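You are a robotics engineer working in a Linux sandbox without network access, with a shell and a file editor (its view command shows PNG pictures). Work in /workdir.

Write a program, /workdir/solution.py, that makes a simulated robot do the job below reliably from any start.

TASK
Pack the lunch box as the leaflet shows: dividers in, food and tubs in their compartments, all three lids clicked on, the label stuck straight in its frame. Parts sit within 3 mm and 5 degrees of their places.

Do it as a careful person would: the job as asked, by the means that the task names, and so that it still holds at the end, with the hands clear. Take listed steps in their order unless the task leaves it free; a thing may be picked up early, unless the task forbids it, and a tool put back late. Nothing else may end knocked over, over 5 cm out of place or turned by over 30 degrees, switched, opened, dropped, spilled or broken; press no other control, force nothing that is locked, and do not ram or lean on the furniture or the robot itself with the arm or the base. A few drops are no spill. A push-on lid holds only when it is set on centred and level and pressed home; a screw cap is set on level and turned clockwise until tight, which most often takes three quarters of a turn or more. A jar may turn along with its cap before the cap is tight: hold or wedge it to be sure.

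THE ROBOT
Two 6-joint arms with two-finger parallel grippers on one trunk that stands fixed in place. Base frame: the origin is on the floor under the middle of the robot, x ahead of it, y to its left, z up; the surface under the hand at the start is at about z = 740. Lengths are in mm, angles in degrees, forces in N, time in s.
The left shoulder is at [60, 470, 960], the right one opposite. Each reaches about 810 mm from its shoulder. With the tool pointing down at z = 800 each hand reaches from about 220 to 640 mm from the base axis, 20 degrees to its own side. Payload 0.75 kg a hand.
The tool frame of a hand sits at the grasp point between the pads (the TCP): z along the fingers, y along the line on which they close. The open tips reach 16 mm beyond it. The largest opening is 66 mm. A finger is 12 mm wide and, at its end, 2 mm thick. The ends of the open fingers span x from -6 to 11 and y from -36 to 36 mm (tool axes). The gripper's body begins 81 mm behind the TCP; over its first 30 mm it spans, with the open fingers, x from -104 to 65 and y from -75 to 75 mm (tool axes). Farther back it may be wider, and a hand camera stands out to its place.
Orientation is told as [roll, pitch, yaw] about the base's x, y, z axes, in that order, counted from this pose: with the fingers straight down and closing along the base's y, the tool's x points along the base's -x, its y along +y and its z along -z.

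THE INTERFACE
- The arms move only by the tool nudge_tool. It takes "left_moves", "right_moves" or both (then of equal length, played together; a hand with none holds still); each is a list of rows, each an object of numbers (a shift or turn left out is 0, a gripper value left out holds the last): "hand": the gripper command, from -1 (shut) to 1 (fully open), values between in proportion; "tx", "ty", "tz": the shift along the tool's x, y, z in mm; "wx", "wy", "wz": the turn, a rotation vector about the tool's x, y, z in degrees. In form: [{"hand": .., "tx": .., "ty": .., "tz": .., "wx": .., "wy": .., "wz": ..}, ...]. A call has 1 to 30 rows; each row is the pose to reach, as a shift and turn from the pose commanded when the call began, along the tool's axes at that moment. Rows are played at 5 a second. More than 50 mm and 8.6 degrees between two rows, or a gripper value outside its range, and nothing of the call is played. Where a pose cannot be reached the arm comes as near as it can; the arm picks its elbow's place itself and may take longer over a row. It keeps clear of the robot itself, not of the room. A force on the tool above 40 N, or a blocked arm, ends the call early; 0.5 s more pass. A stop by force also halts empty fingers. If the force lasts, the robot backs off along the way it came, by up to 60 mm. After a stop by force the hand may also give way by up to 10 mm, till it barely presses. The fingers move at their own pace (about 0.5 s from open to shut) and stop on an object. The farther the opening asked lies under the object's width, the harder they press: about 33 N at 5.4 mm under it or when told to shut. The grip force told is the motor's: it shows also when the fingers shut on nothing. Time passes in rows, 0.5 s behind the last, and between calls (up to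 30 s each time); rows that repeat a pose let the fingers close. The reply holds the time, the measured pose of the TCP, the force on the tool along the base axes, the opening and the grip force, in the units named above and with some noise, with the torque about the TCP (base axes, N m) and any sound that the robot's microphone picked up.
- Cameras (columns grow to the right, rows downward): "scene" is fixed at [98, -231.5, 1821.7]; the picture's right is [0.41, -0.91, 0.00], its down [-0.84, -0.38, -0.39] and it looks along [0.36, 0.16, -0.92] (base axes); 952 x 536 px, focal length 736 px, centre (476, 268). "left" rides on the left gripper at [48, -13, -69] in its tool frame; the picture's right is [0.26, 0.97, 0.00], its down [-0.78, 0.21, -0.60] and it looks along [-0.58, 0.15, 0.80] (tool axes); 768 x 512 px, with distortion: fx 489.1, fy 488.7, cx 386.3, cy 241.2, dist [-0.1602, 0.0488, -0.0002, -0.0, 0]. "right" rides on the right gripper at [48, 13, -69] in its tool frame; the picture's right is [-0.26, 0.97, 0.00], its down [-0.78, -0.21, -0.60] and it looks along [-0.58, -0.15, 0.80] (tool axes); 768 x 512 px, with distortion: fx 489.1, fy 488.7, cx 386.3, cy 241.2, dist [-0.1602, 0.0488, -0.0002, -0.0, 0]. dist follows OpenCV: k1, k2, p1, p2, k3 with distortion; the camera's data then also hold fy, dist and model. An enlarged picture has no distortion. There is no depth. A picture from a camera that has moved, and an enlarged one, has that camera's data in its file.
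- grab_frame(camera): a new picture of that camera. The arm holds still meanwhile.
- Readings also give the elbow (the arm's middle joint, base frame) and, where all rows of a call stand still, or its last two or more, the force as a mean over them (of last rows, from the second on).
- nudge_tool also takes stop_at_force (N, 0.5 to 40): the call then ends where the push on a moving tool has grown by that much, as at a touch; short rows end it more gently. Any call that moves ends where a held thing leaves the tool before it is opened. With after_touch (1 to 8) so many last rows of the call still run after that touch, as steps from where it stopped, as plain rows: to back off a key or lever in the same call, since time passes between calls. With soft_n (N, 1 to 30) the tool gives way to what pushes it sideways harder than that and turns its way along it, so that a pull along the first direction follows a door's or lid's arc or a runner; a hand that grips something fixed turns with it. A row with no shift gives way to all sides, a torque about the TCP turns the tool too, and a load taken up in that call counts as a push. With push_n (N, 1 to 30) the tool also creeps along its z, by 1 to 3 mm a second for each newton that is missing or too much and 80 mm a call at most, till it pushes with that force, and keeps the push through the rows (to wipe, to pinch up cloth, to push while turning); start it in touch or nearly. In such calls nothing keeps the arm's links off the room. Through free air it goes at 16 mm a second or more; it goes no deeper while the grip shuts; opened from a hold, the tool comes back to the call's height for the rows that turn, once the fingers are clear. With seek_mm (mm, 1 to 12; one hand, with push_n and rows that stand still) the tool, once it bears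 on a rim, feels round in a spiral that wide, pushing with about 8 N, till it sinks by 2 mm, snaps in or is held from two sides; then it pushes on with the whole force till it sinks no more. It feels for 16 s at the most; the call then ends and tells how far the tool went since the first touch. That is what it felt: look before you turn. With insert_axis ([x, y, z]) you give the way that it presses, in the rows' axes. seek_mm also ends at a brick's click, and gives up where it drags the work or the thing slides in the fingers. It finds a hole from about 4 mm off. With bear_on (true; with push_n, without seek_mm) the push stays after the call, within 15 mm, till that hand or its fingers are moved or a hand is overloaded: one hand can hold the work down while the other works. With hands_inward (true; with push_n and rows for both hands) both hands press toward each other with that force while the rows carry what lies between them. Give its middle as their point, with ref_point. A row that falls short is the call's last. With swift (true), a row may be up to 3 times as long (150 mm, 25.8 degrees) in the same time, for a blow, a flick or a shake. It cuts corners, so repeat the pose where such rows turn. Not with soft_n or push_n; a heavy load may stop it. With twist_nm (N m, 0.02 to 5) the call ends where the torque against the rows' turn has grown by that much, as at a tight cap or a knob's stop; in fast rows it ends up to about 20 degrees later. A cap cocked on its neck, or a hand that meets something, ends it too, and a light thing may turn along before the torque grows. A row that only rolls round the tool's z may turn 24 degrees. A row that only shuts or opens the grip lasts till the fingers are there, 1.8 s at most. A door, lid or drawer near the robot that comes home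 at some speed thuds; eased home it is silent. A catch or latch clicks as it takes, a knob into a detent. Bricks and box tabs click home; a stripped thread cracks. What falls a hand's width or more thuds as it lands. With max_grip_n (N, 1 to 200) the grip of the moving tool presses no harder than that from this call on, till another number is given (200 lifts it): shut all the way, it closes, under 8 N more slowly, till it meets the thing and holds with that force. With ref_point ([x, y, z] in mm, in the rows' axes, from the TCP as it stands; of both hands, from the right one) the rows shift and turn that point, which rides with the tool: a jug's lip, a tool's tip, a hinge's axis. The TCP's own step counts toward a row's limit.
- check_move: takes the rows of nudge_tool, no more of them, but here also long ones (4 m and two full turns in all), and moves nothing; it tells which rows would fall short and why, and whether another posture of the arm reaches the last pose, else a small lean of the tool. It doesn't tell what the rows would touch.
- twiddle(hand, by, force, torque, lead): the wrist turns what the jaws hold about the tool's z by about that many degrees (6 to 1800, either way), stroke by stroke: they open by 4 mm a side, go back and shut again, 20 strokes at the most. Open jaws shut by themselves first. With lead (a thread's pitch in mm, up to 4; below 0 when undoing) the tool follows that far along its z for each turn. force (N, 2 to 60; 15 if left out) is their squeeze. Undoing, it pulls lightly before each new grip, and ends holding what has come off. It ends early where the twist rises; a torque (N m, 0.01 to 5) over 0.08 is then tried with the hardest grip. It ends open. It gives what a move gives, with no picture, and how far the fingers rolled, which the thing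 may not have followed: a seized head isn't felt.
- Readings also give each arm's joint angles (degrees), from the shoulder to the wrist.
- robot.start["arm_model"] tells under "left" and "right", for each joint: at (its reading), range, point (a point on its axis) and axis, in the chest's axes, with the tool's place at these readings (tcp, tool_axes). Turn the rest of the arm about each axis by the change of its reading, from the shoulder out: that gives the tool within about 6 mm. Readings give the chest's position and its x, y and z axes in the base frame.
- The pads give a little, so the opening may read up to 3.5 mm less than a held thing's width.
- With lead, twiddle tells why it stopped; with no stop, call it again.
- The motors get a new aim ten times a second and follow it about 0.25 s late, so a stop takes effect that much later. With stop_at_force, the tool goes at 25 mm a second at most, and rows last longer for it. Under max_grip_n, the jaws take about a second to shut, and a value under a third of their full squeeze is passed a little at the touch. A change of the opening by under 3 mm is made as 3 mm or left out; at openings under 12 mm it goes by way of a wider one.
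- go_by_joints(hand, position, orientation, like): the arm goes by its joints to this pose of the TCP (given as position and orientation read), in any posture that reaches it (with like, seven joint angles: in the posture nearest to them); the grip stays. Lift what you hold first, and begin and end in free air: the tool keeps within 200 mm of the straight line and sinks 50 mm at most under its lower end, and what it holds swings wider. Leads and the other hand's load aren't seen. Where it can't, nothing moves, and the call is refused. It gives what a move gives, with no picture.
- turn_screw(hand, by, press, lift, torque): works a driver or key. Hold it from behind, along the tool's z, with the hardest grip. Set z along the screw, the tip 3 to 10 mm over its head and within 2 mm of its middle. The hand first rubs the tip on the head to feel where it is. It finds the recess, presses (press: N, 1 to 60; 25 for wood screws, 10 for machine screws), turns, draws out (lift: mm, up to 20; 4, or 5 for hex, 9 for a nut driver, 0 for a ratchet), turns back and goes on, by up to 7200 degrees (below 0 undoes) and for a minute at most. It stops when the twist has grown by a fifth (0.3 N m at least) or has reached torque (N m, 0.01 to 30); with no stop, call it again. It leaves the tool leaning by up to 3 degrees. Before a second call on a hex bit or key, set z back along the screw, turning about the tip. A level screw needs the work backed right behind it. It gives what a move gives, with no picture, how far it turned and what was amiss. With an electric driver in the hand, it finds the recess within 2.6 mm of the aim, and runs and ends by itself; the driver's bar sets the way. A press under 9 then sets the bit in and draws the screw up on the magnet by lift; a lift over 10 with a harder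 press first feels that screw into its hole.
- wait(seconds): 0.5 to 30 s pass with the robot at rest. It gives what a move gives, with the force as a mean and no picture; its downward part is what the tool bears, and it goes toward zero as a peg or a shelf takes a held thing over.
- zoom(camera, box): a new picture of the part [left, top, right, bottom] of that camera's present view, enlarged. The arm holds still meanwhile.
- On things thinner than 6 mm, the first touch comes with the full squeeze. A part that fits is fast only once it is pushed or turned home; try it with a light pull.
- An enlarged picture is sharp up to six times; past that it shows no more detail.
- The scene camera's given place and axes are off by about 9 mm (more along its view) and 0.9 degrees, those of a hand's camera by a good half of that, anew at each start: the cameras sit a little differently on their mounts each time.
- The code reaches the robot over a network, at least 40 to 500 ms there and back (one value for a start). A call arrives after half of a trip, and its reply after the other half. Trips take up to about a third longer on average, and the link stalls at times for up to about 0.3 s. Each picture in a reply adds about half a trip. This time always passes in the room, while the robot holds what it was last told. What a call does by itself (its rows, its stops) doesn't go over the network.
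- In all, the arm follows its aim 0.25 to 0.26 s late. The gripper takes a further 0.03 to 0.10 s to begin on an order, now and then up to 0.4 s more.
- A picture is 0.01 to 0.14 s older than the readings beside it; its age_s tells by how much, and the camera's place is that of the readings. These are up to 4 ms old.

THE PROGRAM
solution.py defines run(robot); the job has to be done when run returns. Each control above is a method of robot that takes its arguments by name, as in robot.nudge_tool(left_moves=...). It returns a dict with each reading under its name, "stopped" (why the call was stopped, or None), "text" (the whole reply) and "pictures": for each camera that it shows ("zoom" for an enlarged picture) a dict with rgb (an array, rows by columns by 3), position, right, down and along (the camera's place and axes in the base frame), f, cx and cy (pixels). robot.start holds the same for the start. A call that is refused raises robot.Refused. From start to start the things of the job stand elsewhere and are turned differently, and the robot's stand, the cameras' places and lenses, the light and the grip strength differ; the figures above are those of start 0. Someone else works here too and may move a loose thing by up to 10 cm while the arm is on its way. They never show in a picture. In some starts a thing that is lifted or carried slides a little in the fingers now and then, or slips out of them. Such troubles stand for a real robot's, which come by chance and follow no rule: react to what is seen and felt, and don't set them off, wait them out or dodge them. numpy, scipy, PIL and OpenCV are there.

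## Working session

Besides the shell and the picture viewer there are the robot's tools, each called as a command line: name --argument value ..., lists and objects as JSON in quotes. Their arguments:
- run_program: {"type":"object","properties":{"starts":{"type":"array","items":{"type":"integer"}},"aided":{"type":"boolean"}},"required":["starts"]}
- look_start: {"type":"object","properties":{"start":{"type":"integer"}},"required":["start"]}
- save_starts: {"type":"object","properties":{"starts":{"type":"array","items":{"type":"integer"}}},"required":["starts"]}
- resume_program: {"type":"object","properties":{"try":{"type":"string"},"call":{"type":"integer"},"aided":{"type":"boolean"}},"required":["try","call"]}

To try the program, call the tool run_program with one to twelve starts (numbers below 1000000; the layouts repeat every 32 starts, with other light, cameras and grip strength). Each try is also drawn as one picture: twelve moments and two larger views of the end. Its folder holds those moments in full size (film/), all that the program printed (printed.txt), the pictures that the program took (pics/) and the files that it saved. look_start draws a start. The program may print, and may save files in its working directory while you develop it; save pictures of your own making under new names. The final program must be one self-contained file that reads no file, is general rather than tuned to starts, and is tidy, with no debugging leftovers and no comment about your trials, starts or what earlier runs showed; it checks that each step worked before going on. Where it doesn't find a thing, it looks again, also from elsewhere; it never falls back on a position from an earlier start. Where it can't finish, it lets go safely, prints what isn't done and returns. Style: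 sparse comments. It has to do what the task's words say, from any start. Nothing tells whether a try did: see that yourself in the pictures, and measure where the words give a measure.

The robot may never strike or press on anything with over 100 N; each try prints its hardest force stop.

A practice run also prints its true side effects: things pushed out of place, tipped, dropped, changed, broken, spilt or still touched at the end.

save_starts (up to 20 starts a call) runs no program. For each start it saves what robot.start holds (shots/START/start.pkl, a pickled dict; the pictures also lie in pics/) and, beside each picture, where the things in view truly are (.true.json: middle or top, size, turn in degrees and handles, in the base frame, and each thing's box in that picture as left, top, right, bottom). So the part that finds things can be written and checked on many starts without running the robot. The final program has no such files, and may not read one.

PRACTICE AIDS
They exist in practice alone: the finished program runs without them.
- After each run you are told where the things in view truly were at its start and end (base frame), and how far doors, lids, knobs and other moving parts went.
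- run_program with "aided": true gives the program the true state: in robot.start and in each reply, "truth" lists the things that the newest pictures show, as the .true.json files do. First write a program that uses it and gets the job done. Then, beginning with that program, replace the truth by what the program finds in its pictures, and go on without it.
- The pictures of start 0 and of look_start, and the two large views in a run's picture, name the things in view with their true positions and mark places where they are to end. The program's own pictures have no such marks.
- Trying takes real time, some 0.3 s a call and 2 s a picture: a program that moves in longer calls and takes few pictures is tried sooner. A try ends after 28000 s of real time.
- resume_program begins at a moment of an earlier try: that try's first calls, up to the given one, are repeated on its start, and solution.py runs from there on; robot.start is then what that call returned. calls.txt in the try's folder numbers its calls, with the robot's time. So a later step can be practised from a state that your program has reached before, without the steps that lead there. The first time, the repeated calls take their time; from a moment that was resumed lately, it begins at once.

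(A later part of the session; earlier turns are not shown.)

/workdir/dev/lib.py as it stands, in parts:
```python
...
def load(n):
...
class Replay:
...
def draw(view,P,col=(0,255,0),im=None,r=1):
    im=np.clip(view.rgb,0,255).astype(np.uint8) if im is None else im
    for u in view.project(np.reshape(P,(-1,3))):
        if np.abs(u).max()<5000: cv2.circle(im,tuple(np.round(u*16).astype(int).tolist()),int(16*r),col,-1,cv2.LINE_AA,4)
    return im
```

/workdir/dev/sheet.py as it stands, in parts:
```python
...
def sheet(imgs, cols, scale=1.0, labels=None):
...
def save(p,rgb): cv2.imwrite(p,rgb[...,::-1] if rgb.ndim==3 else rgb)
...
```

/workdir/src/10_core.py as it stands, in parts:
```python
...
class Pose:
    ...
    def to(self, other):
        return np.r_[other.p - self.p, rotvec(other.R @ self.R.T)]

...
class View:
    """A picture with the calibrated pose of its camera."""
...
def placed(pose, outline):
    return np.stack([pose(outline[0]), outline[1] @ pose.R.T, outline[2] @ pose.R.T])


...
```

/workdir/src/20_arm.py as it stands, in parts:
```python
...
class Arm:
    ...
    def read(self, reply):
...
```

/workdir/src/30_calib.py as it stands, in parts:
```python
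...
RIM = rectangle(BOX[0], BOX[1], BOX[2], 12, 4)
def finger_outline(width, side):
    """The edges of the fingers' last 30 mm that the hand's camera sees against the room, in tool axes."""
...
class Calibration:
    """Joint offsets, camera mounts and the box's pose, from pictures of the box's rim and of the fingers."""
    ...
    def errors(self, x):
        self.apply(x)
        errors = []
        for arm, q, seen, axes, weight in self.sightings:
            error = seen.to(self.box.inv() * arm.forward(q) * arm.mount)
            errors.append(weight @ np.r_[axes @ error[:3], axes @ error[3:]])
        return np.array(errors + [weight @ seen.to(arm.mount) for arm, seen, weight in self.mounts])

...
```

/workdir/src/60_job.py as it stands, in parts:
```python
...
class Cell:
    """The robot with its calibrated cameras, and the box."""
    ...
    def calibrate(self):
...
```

```bash
cd /workdir; cat dev/sheet.py; cat > /tmp/a.py <<'E'
exec(open('/workdir/dev/lib.py').read())
S=pickle.load(open('runs/007_start2/shots.pkl','rb'))
print([s[0] for s in S])
D={s[0]:s for s in S}
def sh(out,tags,cols,scale):
    save(out,sheet([D[t][1]['rgb'] for t in tags if t in D],cols,scale,[t for t in tags if t in D]))
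sh('v/s1.png',['slotA','slotAz','slotB','slotBz','rackA','rackAz'],2,1.0)
sh('v/s2.png',['labelA','labelAz','labelB','labelBz','labelC','labelCz'],2,1.0)
sh('v/s3.png',['bigA','bigAz','bigB','bigBz','bigC','bigCz'],2,1.0)
E
python3 /tmp/a.py; cat runs/007_start2/dev.txt
```

```text
import pickle, numpy as np, cv2, sys
def sheet(imgs, cols, scale=1.0, labels=None):
    h=max(i.shape[0] for i in imgs); w=max(i.shape[1] for i in imgs)
    rows=(len(imgs)+cols-1)//cols
    out=np.zeros((rows*h,cols*w,3),np.uint8)
    for k,i in enumerate(imgs):
        if i.ndim==2: i=np.dstack([i]*3)
        i=np.ascontiguousarray(i)
        if labels: cv2.putText(i,str(labels[k]),(5,25),0,0.8,(0,255,0),2)
        out[(k//cols)*h:(k//cols)*h+i.shape[0],(k%cols)*w:(k%cols)*w+i.shape[1]]=i
    return cv2.resize(out,None,fx=scale,fy=scale,interpolation=cv2.INTER_AREA)
def save(p,rgb): cv2.imwrite(p,rgb[...,::-1] if rgb.ndim==3 else rgb)
if __name__=='__main__':
    for g in range(4):
        ims=[pickle.load(open(f'shots/{s}/start.pkl','rb'))['pictures']['scene']['rgb'].copy() for s in range(g*8,g*8+8)]
        save(f'v/scenes{g}.png',sheet(ims,2,0.8,list(range(g*8,g*8+8))))
['slotA', 'slotAz', 'slotB', 'slotBz', 'rackA', 'rackAz', 'rackB', 'rackBz', 'labelA', 'labelAz', 'labelB', 'labelBz', 'labelC', 'labelCz', 'bigA', 'bigAz', 'bigB', 'bigBz', 'bigC', 'bigCz', 'radish tubA', 'radish tubAz', 'radish tubB', 'radish tubBz', 'round tub lidB', 'round tub lidBz', 'trayA', 'trayB', 'grip0', 'grip25', 'grip70', 'grip115', 'grip160', 'grip205', 'grip-20', 'grip-65', 'box', 'scene']
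scene [ 8.42 -6.53  9.6   0.42  0.45 -0.63] 190 190
[ 1.15 -0.38  0.37 -1.69 -1.59 -0.33  2.99  2.93  1.65 -0.55 -1.11 -0.08 -1.6 ] 
 [-0.23 -0.05 -0.28  0.17  0.47 -0.55 -0.36 -3.74 -5.29 13.66  0.03 -0.23 -0.83] 
box [ 350.3  -178.47  740.  ] -86.17694787119652 [0.27 0.72 0.46 0.14 0.24 0.32] [0.16 0.9  0.72 0.14 0.32 0.19] [1.2 1.  0.8] [1.08 0.99 0.94]
[29.51  4.56 17.81  4.05  7.29 14.45  1.47  1.07  3.08  1.09 69.4   1.88  1.63  2.26  2.17  3.77  2.72  5.43  2.21  2.5   1.53  0.94  1.02  2.39  0.77  1.04  1.46]
slotA False 6 [-0.68  0.32 -0.9   0.02  0.05  0.26]
slotB True 4 [-0.31 -0.    0.42 -0.04  0.07  0.13]
skip slotC [354.51 -26.05 854.69]
rackA False 6 [-0.61  0.29 -1.25 -0.18  0.19 -0.19]
rackB False 6 [-0.39 -0.38 -1.52 -0.15  0.13  0.25]
labelA True 4 [-0.14 -0.31  0.01  0.01 -0.37 -0.04]
labelB False 6 [ 1.33  0.46  0.64  0.36 -0.41 -0.14]
labelC False 6 [-0.34  0.49 -0.66  0.02 -0.07  0.  ]
bigA False 6 [ 0.57 -0.08  0.12 -0.01 -0.18  0.17]
bigB False 6 [-0.35 -0.48  0.07 -0.16 -0.19 -0.4 ]
bigC False 6 [-1.68 -0.42 -0.56  0.05  0.38 -0.19]
radish tubA False 6 [-0.77 -1.48 -0.26 -0.17  0.03 -0.18]
radish tubB False 6 [-3.21  1.45 -2.87  0.11  0.56  0.31]
skip round tub lidA [549.73 130.35 869.42]
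round tub lidB False 6 [ 0.28  0.37 -0.59  0.09 -0.1  -0.14]
trayA False 6 [ 1.06 -0.95 -1.73 -0.22 -0.23 -0.25]
trayB False 6 [-0.99  0.61 -3.62  0.61  0.52 -0.17]
real 249 s, cpu 6 s
```

View /workdir/v/s1.png

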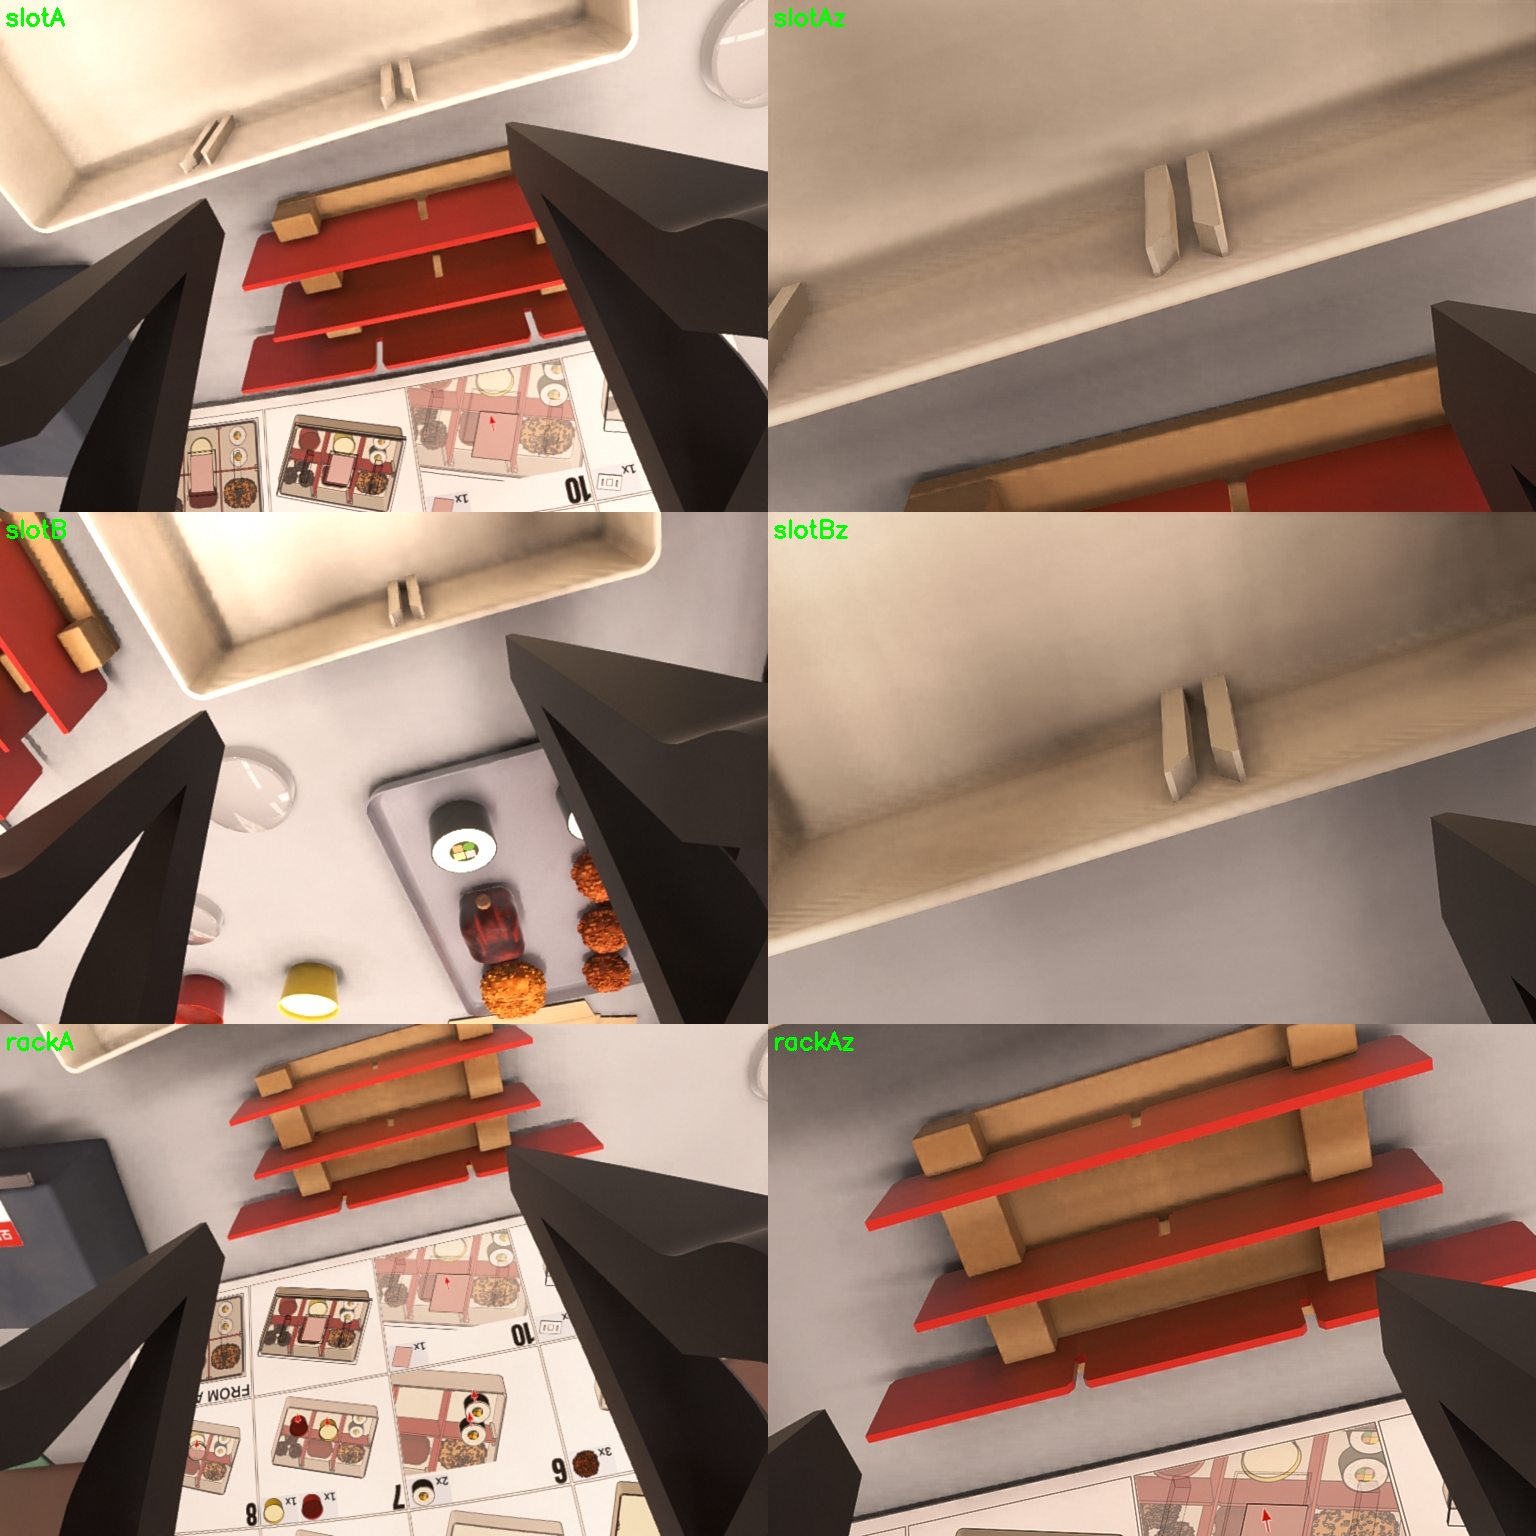

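View /workdir/v/s2.png

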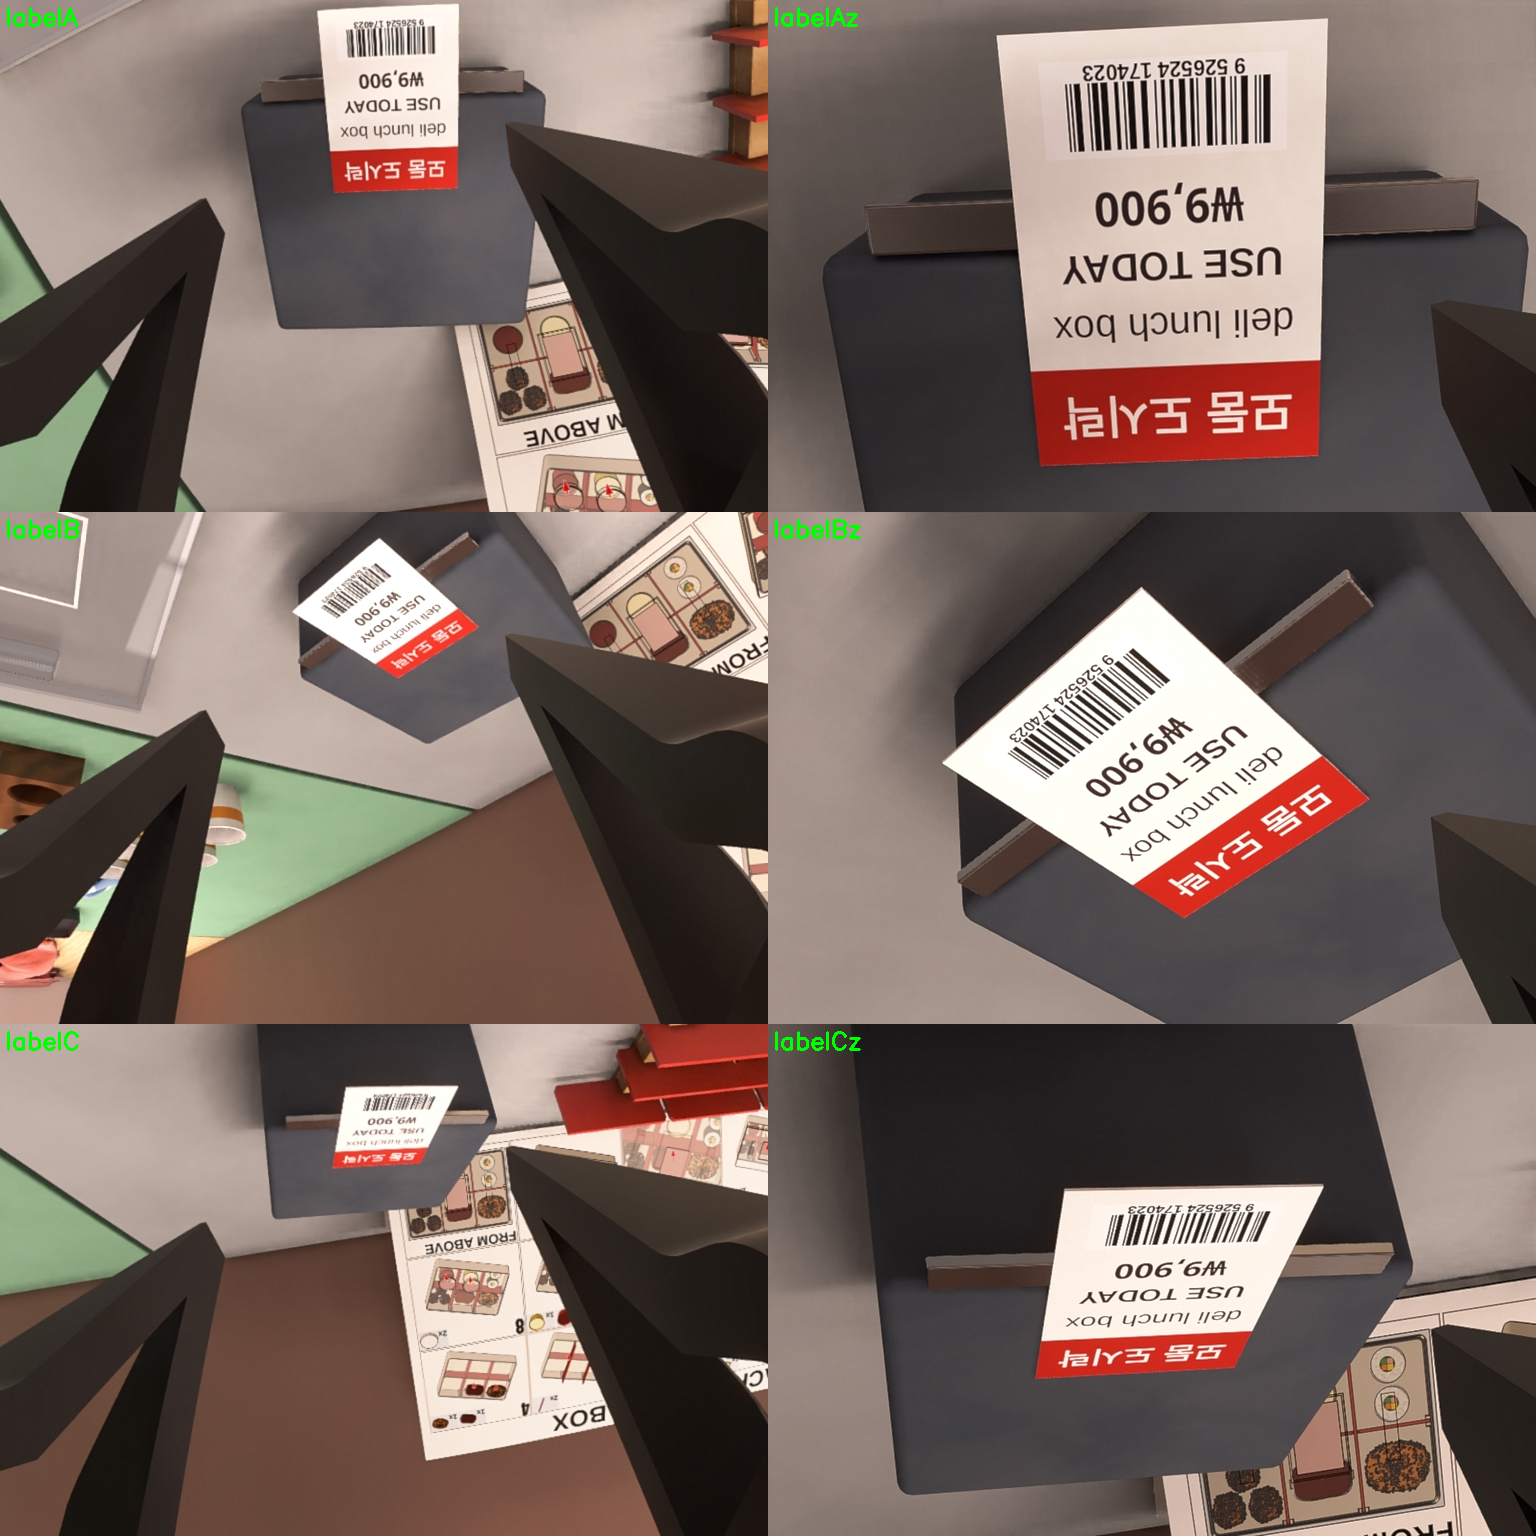

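View /workdir/v/s3.png

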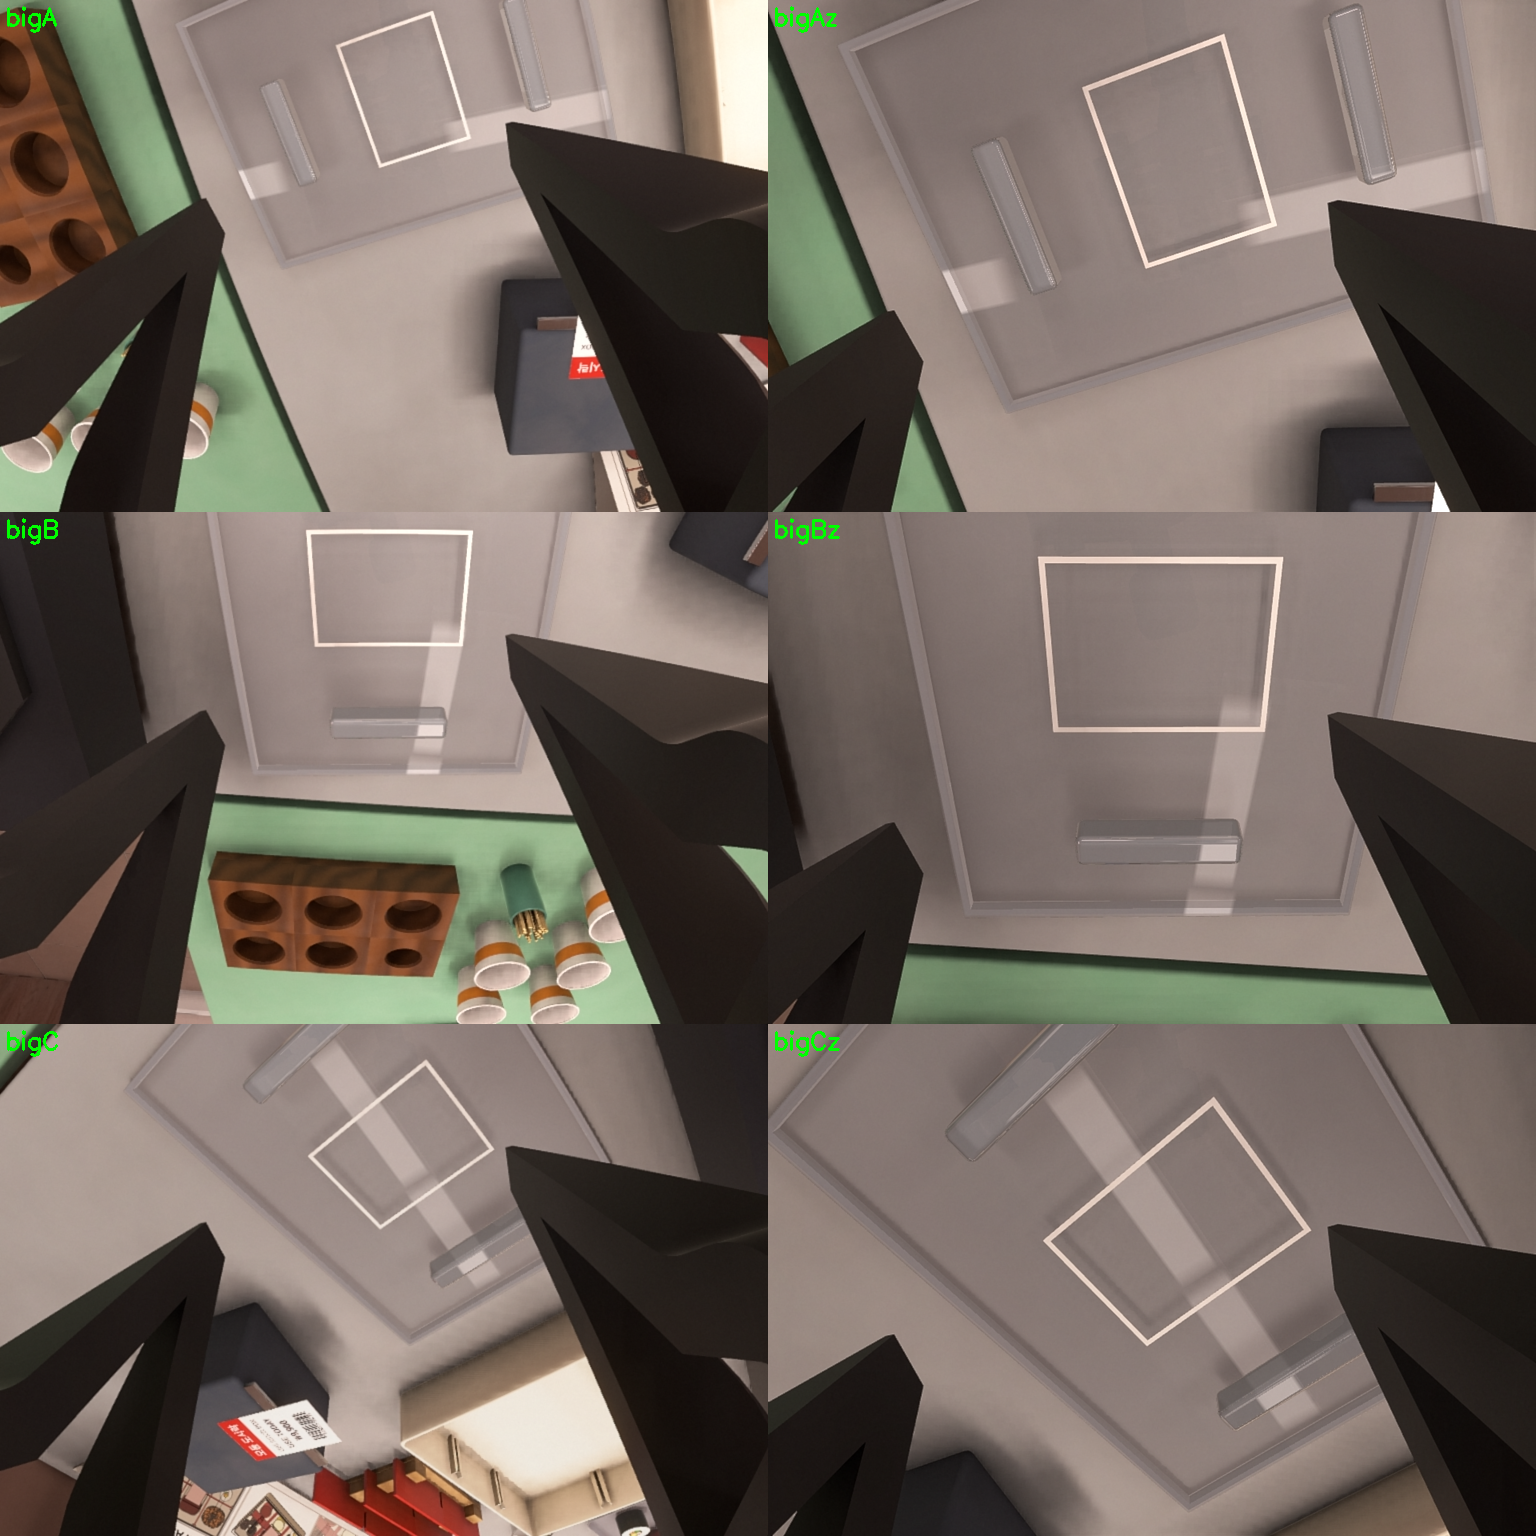

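```bash
cd /workdir; cat > /tmp/a.py <<'E'
exec(open('/workdir/dev/lib.py').read())
S=pickle.load(open('runs/007_start2/shots.pkl','rb'))
D={s[0]:s for s in S}
def sh(out,tags,cols,scale):
    save(out,sheet([D[t][1]['rgb'] for t in tags if t in D],cols,scale,[t for t in tags if t in D]))
sh('v/s1.png',['radish tubAz','radish tubBz','round tub lidB','round tub lidBz','trayA','trayB'],2,1.0)
sh('v/s2.png',['grip0','grip25','grip70','grip115','grip160','grip205','grip-20','grip-65'],3,0.66)
E
python3 /tmp/a.py
```

```text
(no output)
```

View /workdir/v/s1.png

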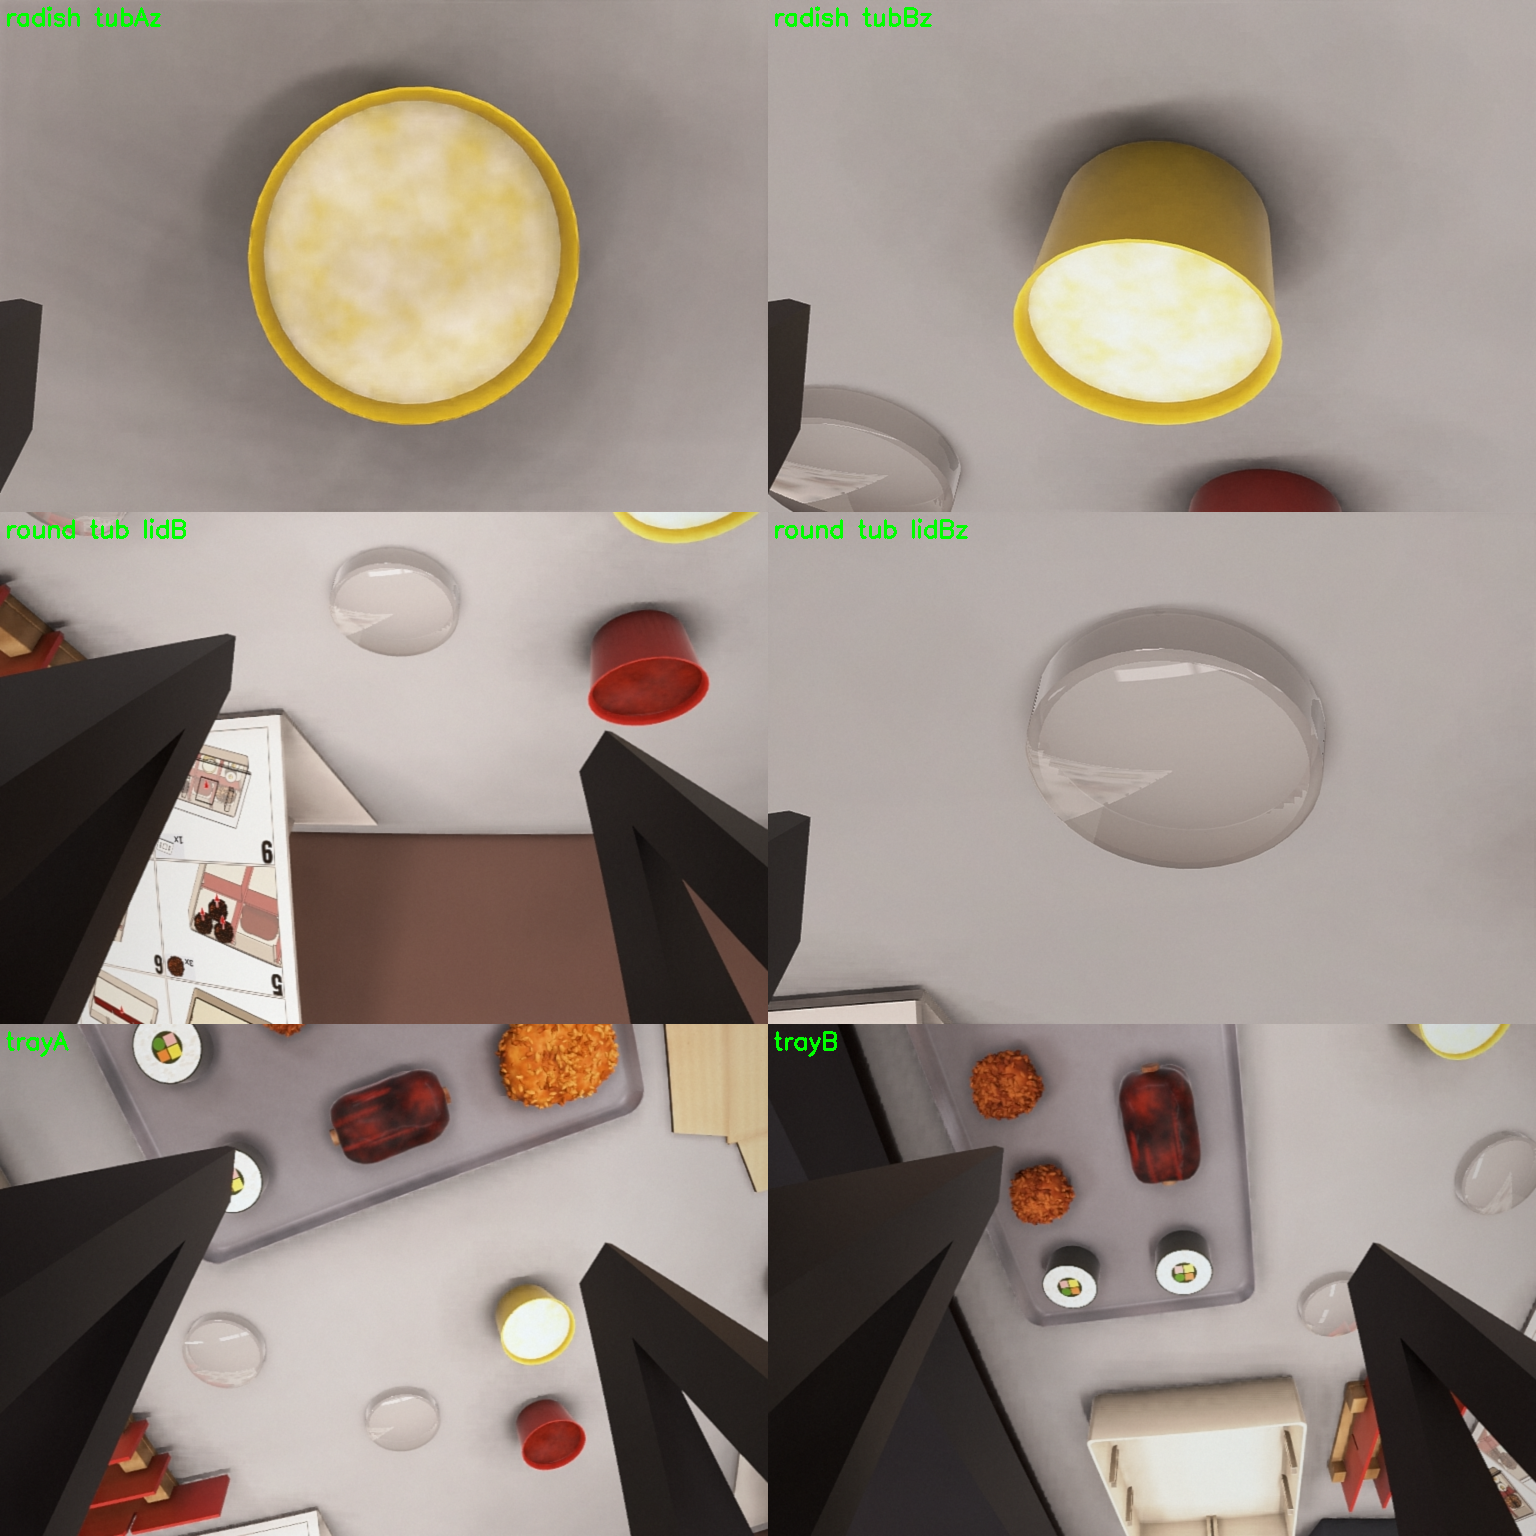

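View /workdir/v/s2.png

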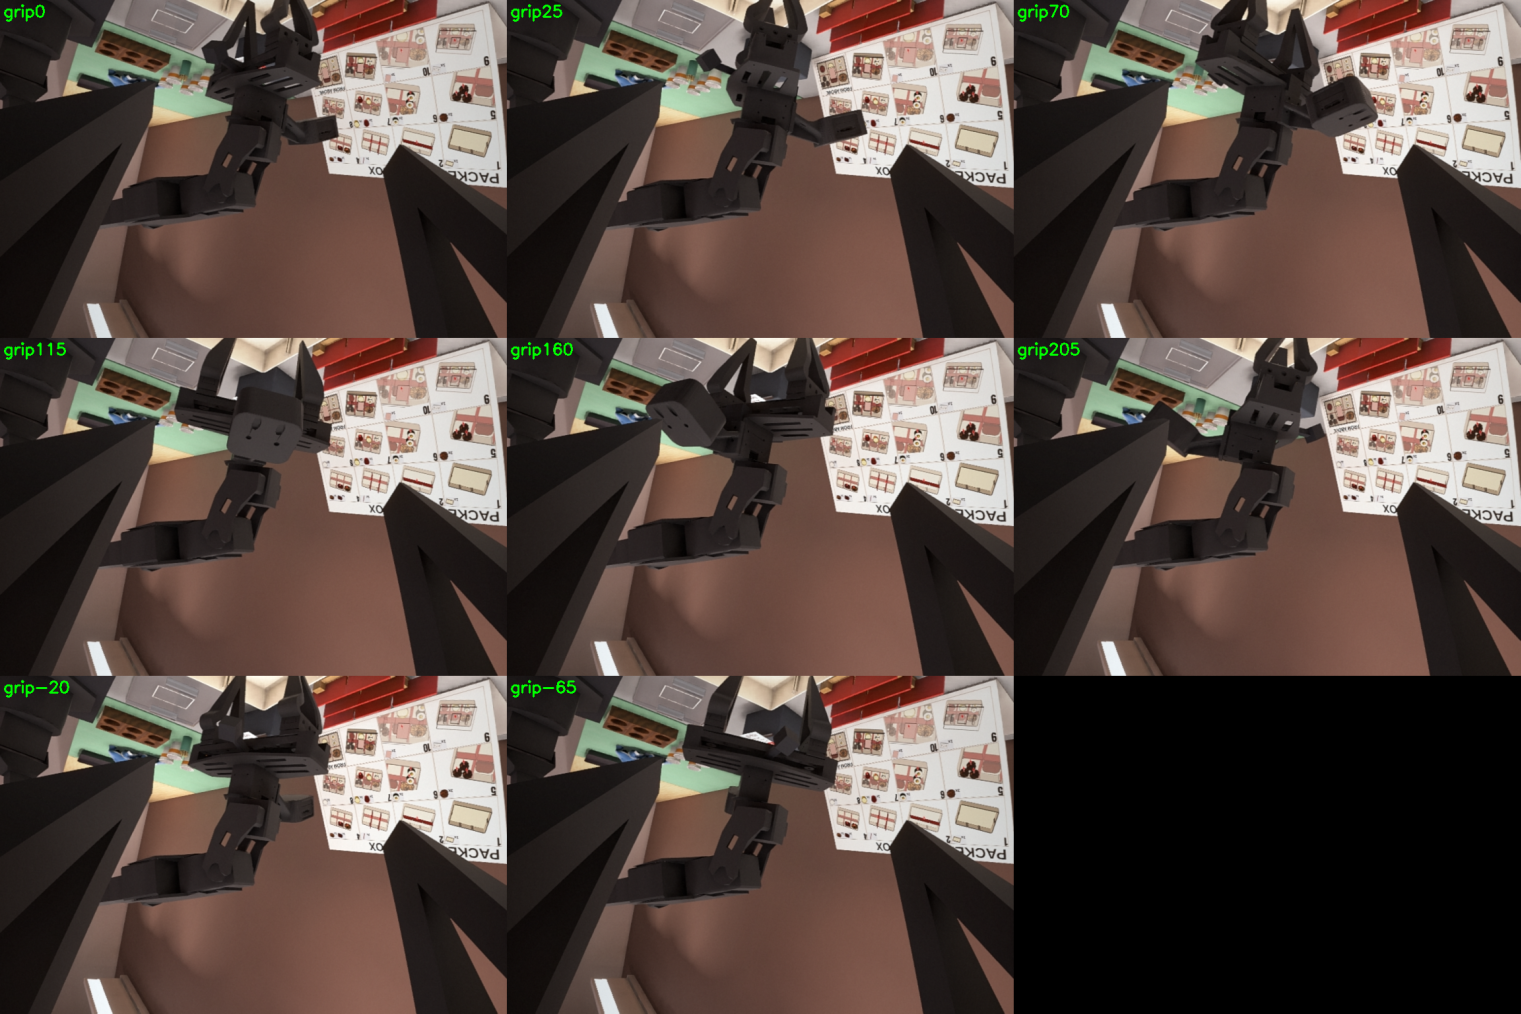

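```bash
cd /workdir; cat > /tmp/a.py <<'E'
exec(open('/workdir/dev/lib.py').read())
r=Replay('007'); c=Cell(r)
ims=[]
sf=Calibration.see_fingers; sb=Calibration.see_box
pics=[]
def see_fingers(self,arm,picture,rough):
    n=len(self.mounts); sf(self,arm,picture,rough)
    if len(self.mounts)>n: print(arm.side,'fingers',round(arm.width,1),arm.told_mount.to(self.mounts[-1][1]))
    else: print(arm.side,'fingers none')
    if arm.side=='right':
        v=View(picture,self.mounts[-1][1] if len(self.mounts)>n else arm.mount)
        ims.append(draw(v,finger_outline(arm.width,np.sign(arm.told_mount.p[1]))[0]))
def see_box(self,arm,picture,rough):
    ok=sb(self,arm,picture,rough); print('  box',ok,arm.q)
    if arm.side=='right' and ok:
        v=View(picture,self.box*self.sightings[-1][2]); draw(v,placed(self.box,RIM)[0],(255,0,0),ims[-1])
    return ok
Calibration.see_fingers=see_fingers; Calibration.see_box=see_box
try: c.calibrate()
except Done as e: print(e)
print(c.calibration.errors(c.calibration.x))
save('v/s1.png',sheet(ims,3,0.66))
E
python3 /tmp/a.py
```

```text
right fingers 66.0 [ 2.83  1.78 -0.22 -0.87 -0.02 -1.42]
  box True [ 28.56  39.65  67.84  12.99  96.84 -98.55]
right fingers 66.0 [ 2.72  1.38 -0.65 -1.12  0.12 -1.49]
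  box True [ 50.71  44.19  54.03 -17.07 110.89 -69.5 ]
right fingers 40.0 [ 3.82  4.65 -4.64 -0.9   0.08 -0.64]
  box False [ 21.11   1.47 125.84  34.17  52.62 -46.82]
right fingers 66.0 [ 2.7   1.09 -0.6  -1.26  0.18 -1.59]
  box True [ 63.81   2.05 124.44 -41.94  53.72 -38.22]
right fingers 24.2 [ 3.19  3.53 -2.76 -0.99  0.15 -1.34]
  box True [26.82 36.41 70.89 28.29 91.26 94.36]
right fingers 66.0 [ 3.12  1.22 -0.78 -1.13 -0.14 -1.6 ]
  box True [ 37.87  43.76  55.19  13.53  99.32 113.72]
right fingers 66.0 [ 2.82  1.09 -0.52 -1.28  0.07 -1.58]
  box True [ 64.3   -0.35 128.17 -32.61  36.65 121.98]
left fingers 66.0 [-3.98 -5.59 13.78 -0.24 -0.14 -0.88]
  box True [  66.62   38.64   58.17   -9.05   52.71 -120.83]
left fingers 66.0 [-3.73 -5.23 13.73 -0.02 -0.3  -0.79]
  box True [  66.59   47.35   50.46  -12.23   51.17 -119.12]
left fingers 40.0 [-3.76 -4.72 14.22  0.04 -0.33 -0.59]
  box True [ 51.    40.5   56.25  18.05  63.33 -97.22]
left fingers 66.0 [-3.92 -5.92 13.96 -0.34 -0.27 -1.1 ]
  box True [67.73 41.3  48.24 -1.23 75.63  2.22]
left fingers 24.2 [-3.79 -5.77 13.37 -0.16 -0.19 -1.19]
  box True [ 88.07  40.7   45.22 -27.02  88.56  25.18]
left fingers 66.0 [-3.6  -5.06 13.65  0.14 -0.35 -0.79]
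  box True [65.32 45.12 56.97  9.83 53.74 32.34]
left fingers 66.0 [-3.64 -5.42 13.61 -0.01 -0.38 -0.93]
  box True [66.51 31.27 69.72  8.83 53.92 34.21]
scene [ 8.42 -6.53  9.6   0.42  0.45 -0.63] 190 190
[[  1.63  28.82  -2.87  -1.25  -5.28  -0.  ]
 [ -0.21  -1.87  -2.26  -2.76   2.07  -0.43]
 [ 16.71   5.91   0.17  -0.71   0.84   1.35]
 [ -3.78  -0.29  -0.2    0.35   1.37  -0.  ]
 [ -4.05  -5.94   0.01   0.93  -0.79   0.  ]
 [ 14.32   0.2   -0.88   0.2   -1.44   0.87]
 [ -0.02  -1.1   -0.53   0.46   0.62  -0.28]
 [  0.47   0.62  -0.52  -0.05   0.52   0.02]
 [  0.17  -2.32   2.     0.    -0.26   0.07]
 [ -0.23   0.23   0.01   0.22  -1.02  -0.  ]
 [-69.36  -0.65  -1.78   1.23   0.83  -0.03]
 [ -0.08   1.1    0.81   0.94  -0.4    0.76]
 [ -0.52   1.34   0.05  -0.56  -0.53   0.  ]
 [  0.19   1.62  -1.08  -0.32  -0.36  -1.02]
 [  0.29   1.6    0.03   0.58  -1.17  -0.6 ]
 [ -0.58  -1.58   2.89   0.86  -0.59  -1.4 ]
 [  0.48   1.88  -0.75   0.83  -1.54  -0.03]
 [  0.57  -4.47   2.79  -0.12  -1.17  -0.15]
 [ -0.73   1.65   1.26   0.02   0.25   0.02]
 [  0.32   1.87  -0.82   1.03  -0.94  -0.12]
 [  0.41  -0.11  -0.21   1.34  -0.48   0.31]
 [  0.2   -0.42  -0.26   0.6    0.39  -0.3 ]
 [ -0.11  -0.49  -0.1    0.55   0.48  -0.49]
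 [  0.32   0.5   -0.5    1.25   0.22   1.87]
 [ -0.2   -0.65   0.11   0.24   0.01   0.26]
 [ -0.2   -0.41   0.04  -0.44   0.76  -0.31]
 [ -0.35   0.28   0.82  -0.12   0.91   0.64]]
```

View /workdir/v/s1.png

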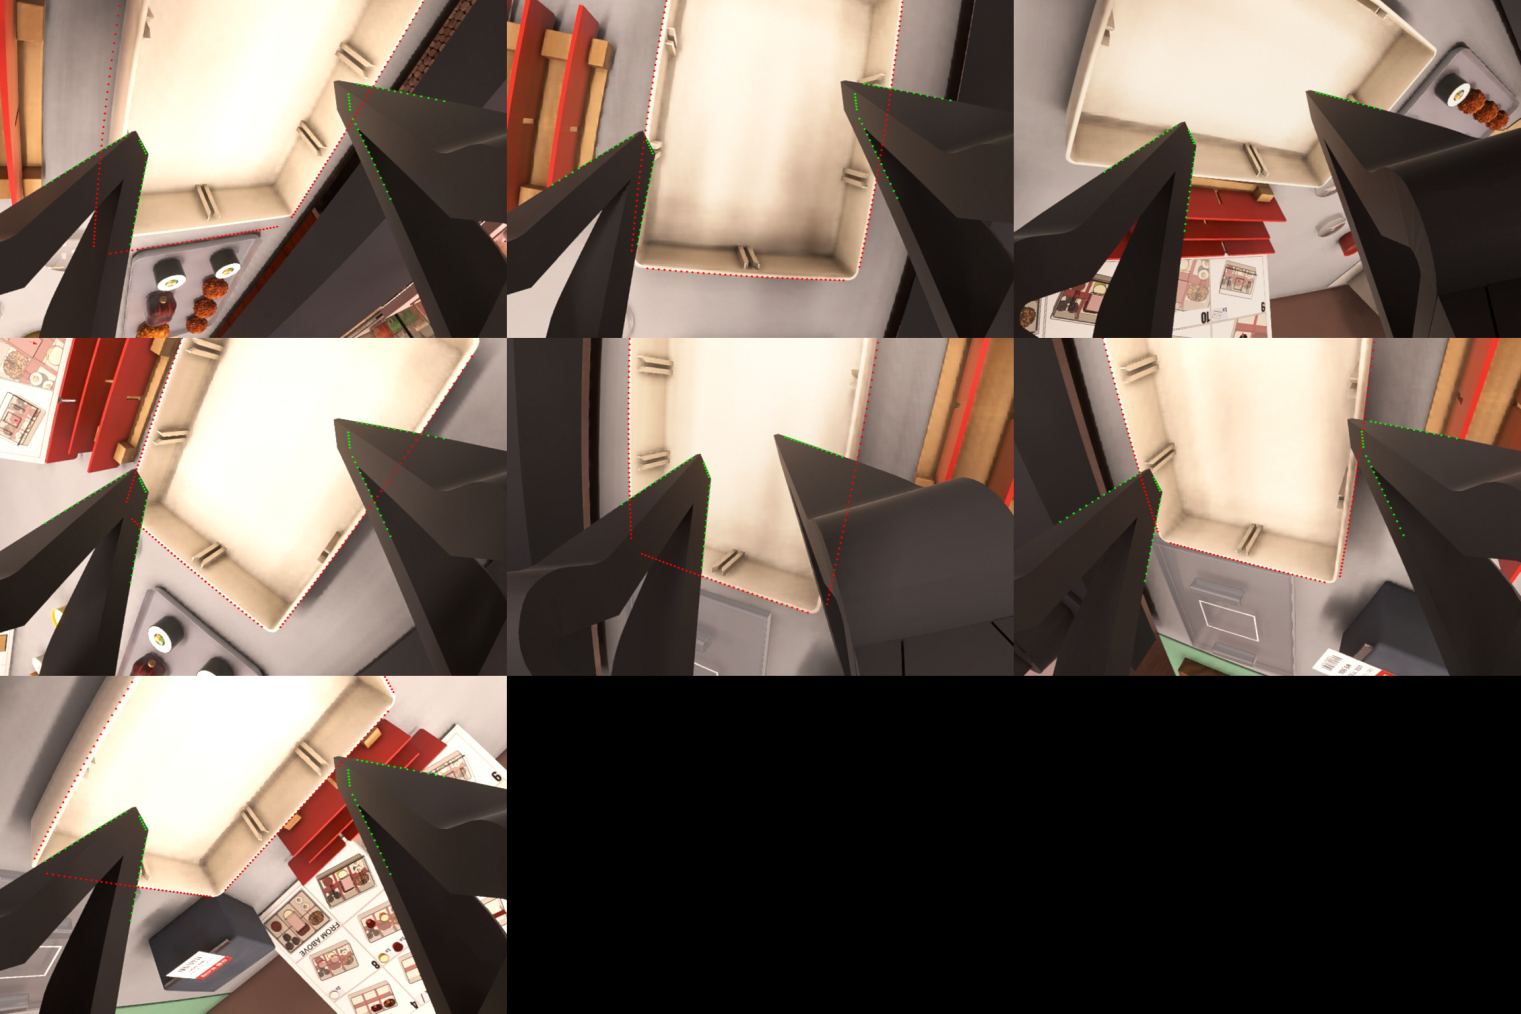

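```bash
cd /workdir; python3 -c "
import json
d=json.load(open('shots/2/pics/000_scene.true.json'))
print({k:(v if k!='things' else len(v)) for k,v in d.items()})
for t in d['things']: print(t)
"; ls runs/007_start2 runs/003_start0/pics | head -50
```

```text
{'time_s': 0.0, 'things': 16}
{'name': 'cream lunch box', 'centre': [348.0, -179.0, 765.0], 'size': [246.0, 177.0, 50.0], 'yaw': -86.0, 'tilt': 0, 'foot_top_z': [740.0, 790.0], 'box': [444, 221, 576, 320]}
{'name': 'long divider', 'centre': [564.0, -134.0, 766.0], 'size': [239.0, 3.0, 40.0], 'yaw': -89.0, 'tilt': 0, 'foot_top_z': [746.0, 786.0], 'box': [426, 159, 548, 168]}
{'name': 'short divider', 'centre': [494.0, -136.0, 766.0], 'size': [170.0, 3.0, 40.0], 'yaw': -89.0, 'tilt': 0, 'foot_top_z': [746.0, 786.0], 'box': [453, 194, 531, 201]}
{'name': 'short divider', 'centre': [529.0, -135.0, 766.0], 'size': [170.0, 3.0, 40.0], 'yaw': -89.0, 'tilt': 0, 'foot_top_z': [746.0, 786.0], 'box': [443, 176, 530, 185]}
{'name': 'small croquette', 'centre': [323.0, 278.0, 759.0], 'size': [67.0, 46.0, 30.0], 'yaw': -85.0, 'tilt': 0, 'foot_top_z': [744.0, 774.0], 'box': [256, 266, 292, 294]}
{'name': 'glazed rib', 'centre': [332.0, 178.0, 758.0], 'size': [63.0, 38.0, 28.0], 'yaw': -85.0, 'tilt': 0, 'foot_top_z': [744.0, 772.0], 'box': [306, 265, 343, 287]}
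{'name': 'rice roll slice', 'centre': [340.0, 83.0, 755.0], 'size': [37.0, 37.0, 22.0], 'yaw': -85.0, 'tilt': 0, 'foot_top_z': [744.0, 766.0], 'box': [363, 263, 373, 284]}
{'name': 'rice roll slice', 'centre': [264.0, 77.0, 755.0], 'size': [37.0, 37.0, 22.0], 'yaw': -85.0, 'tilt': 0, 'foot_top_z': [744.0, 766.0], 'box': [364, 302, 385, 322]}
{'name': 'chicken bite', 'centre': [245.0, 276.0, 758.0], 'size': [32.0, 34.0, 28.0], 'yaw': -85.0, 'tilt': 0, 'foot_top_z': [744.0, 772.0], 'box': [262, 309, 282, 330]}
{'name': 'chicken bite', 'centre': [251.0, 209.0, 758.0], 'size': [32.0, 34.0, 28.0], 'yaw': -85.0, 'tilt': 0, 'foot_top_z': [744.0, 772.0], 'box': [296, 307, 316, 328]}
{'name': 'chicken bite', 'centre': [256.0, 142.0, 758.0], 'size': [32.0, 34.0, 28.0], 'yaw': -85.0, 'tilt': 0, 'foot_top_z': [744.0, 772.0], 'box': [331, 305, 350, 326]}
{'name': 'radish tub', 'centre': [486.0, 236.0, 755.0], 'size': [50.0, 50.0, 30.0], 'yaw': 91.0, 'tilt': 0, 'foot_top_z': [740.0, 770.0], 'box': [286, 186, 314, 209]}
{'name': 'sauce tub', 'centre': [589.0, 236.0, 755.0], 'size': [50.0, 50.0, 30.0], 'yaw': -17.0, 'tilt': 0, 'foot_top_z': [740.0, 770.0], 'box': [290, 136, 317, 163]}
{'name': 'lunch box label', 'centre': [482.0, -386.0, 815.0], 'size': [50.0, 70.0, 0.0], 'yaw': -101.0, 'tilt': 0, 'foot_top_z': [815.0, 816.0], 'box': [603, 178, 636, 219]}
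{'name': 'round tub lid', 'centre': [452.0, 28.0, 745.0], 'size': [58.0, 58.0, 11.0], 'yaw': -165.0, 'tilt': 0, 'foot_top_z': [740.0, 751.0], 'box': [390, 205, 418, 233]}
{'name': 'round tub lid', 'centre': [547.0, 131.0, 745.0], 'size': [58.0, 58.0, 11.0], 'yaw': 150.0, 'tilt': 0, 'foot_top_z': [740.0, 751.0], 'box': [342, 159, 370, 187]}
runs/003_start0/pics:
000_left.json
000_left.png
000_right.json
000_right.png
000_scene.json
000_scene.png
002_zoom.json
002_zoom.png
003_zoom.json
003_zoom.png
004_zoom.json
004_zoom.png
005_zoom.json
005_zoom.png
006_zoom.json
006_zoom.png
007_zoom.json
007_zoom.png
008_zoom.json
008_zoom.png
010_zoom.json
010_zoom.png
011_zoom.json
011_zoom.png
012_zoom.json
012_zoom.png
013_zoom.json
013_zoom.png
014_zoom.json
014_zoom.png
015_zoom.json
015_zoom.png

runs/007_start2:
calls.txt
dev.txt
film
film.png
log.pkl
pics
printed.txt
shots.pkl
solution.py
```

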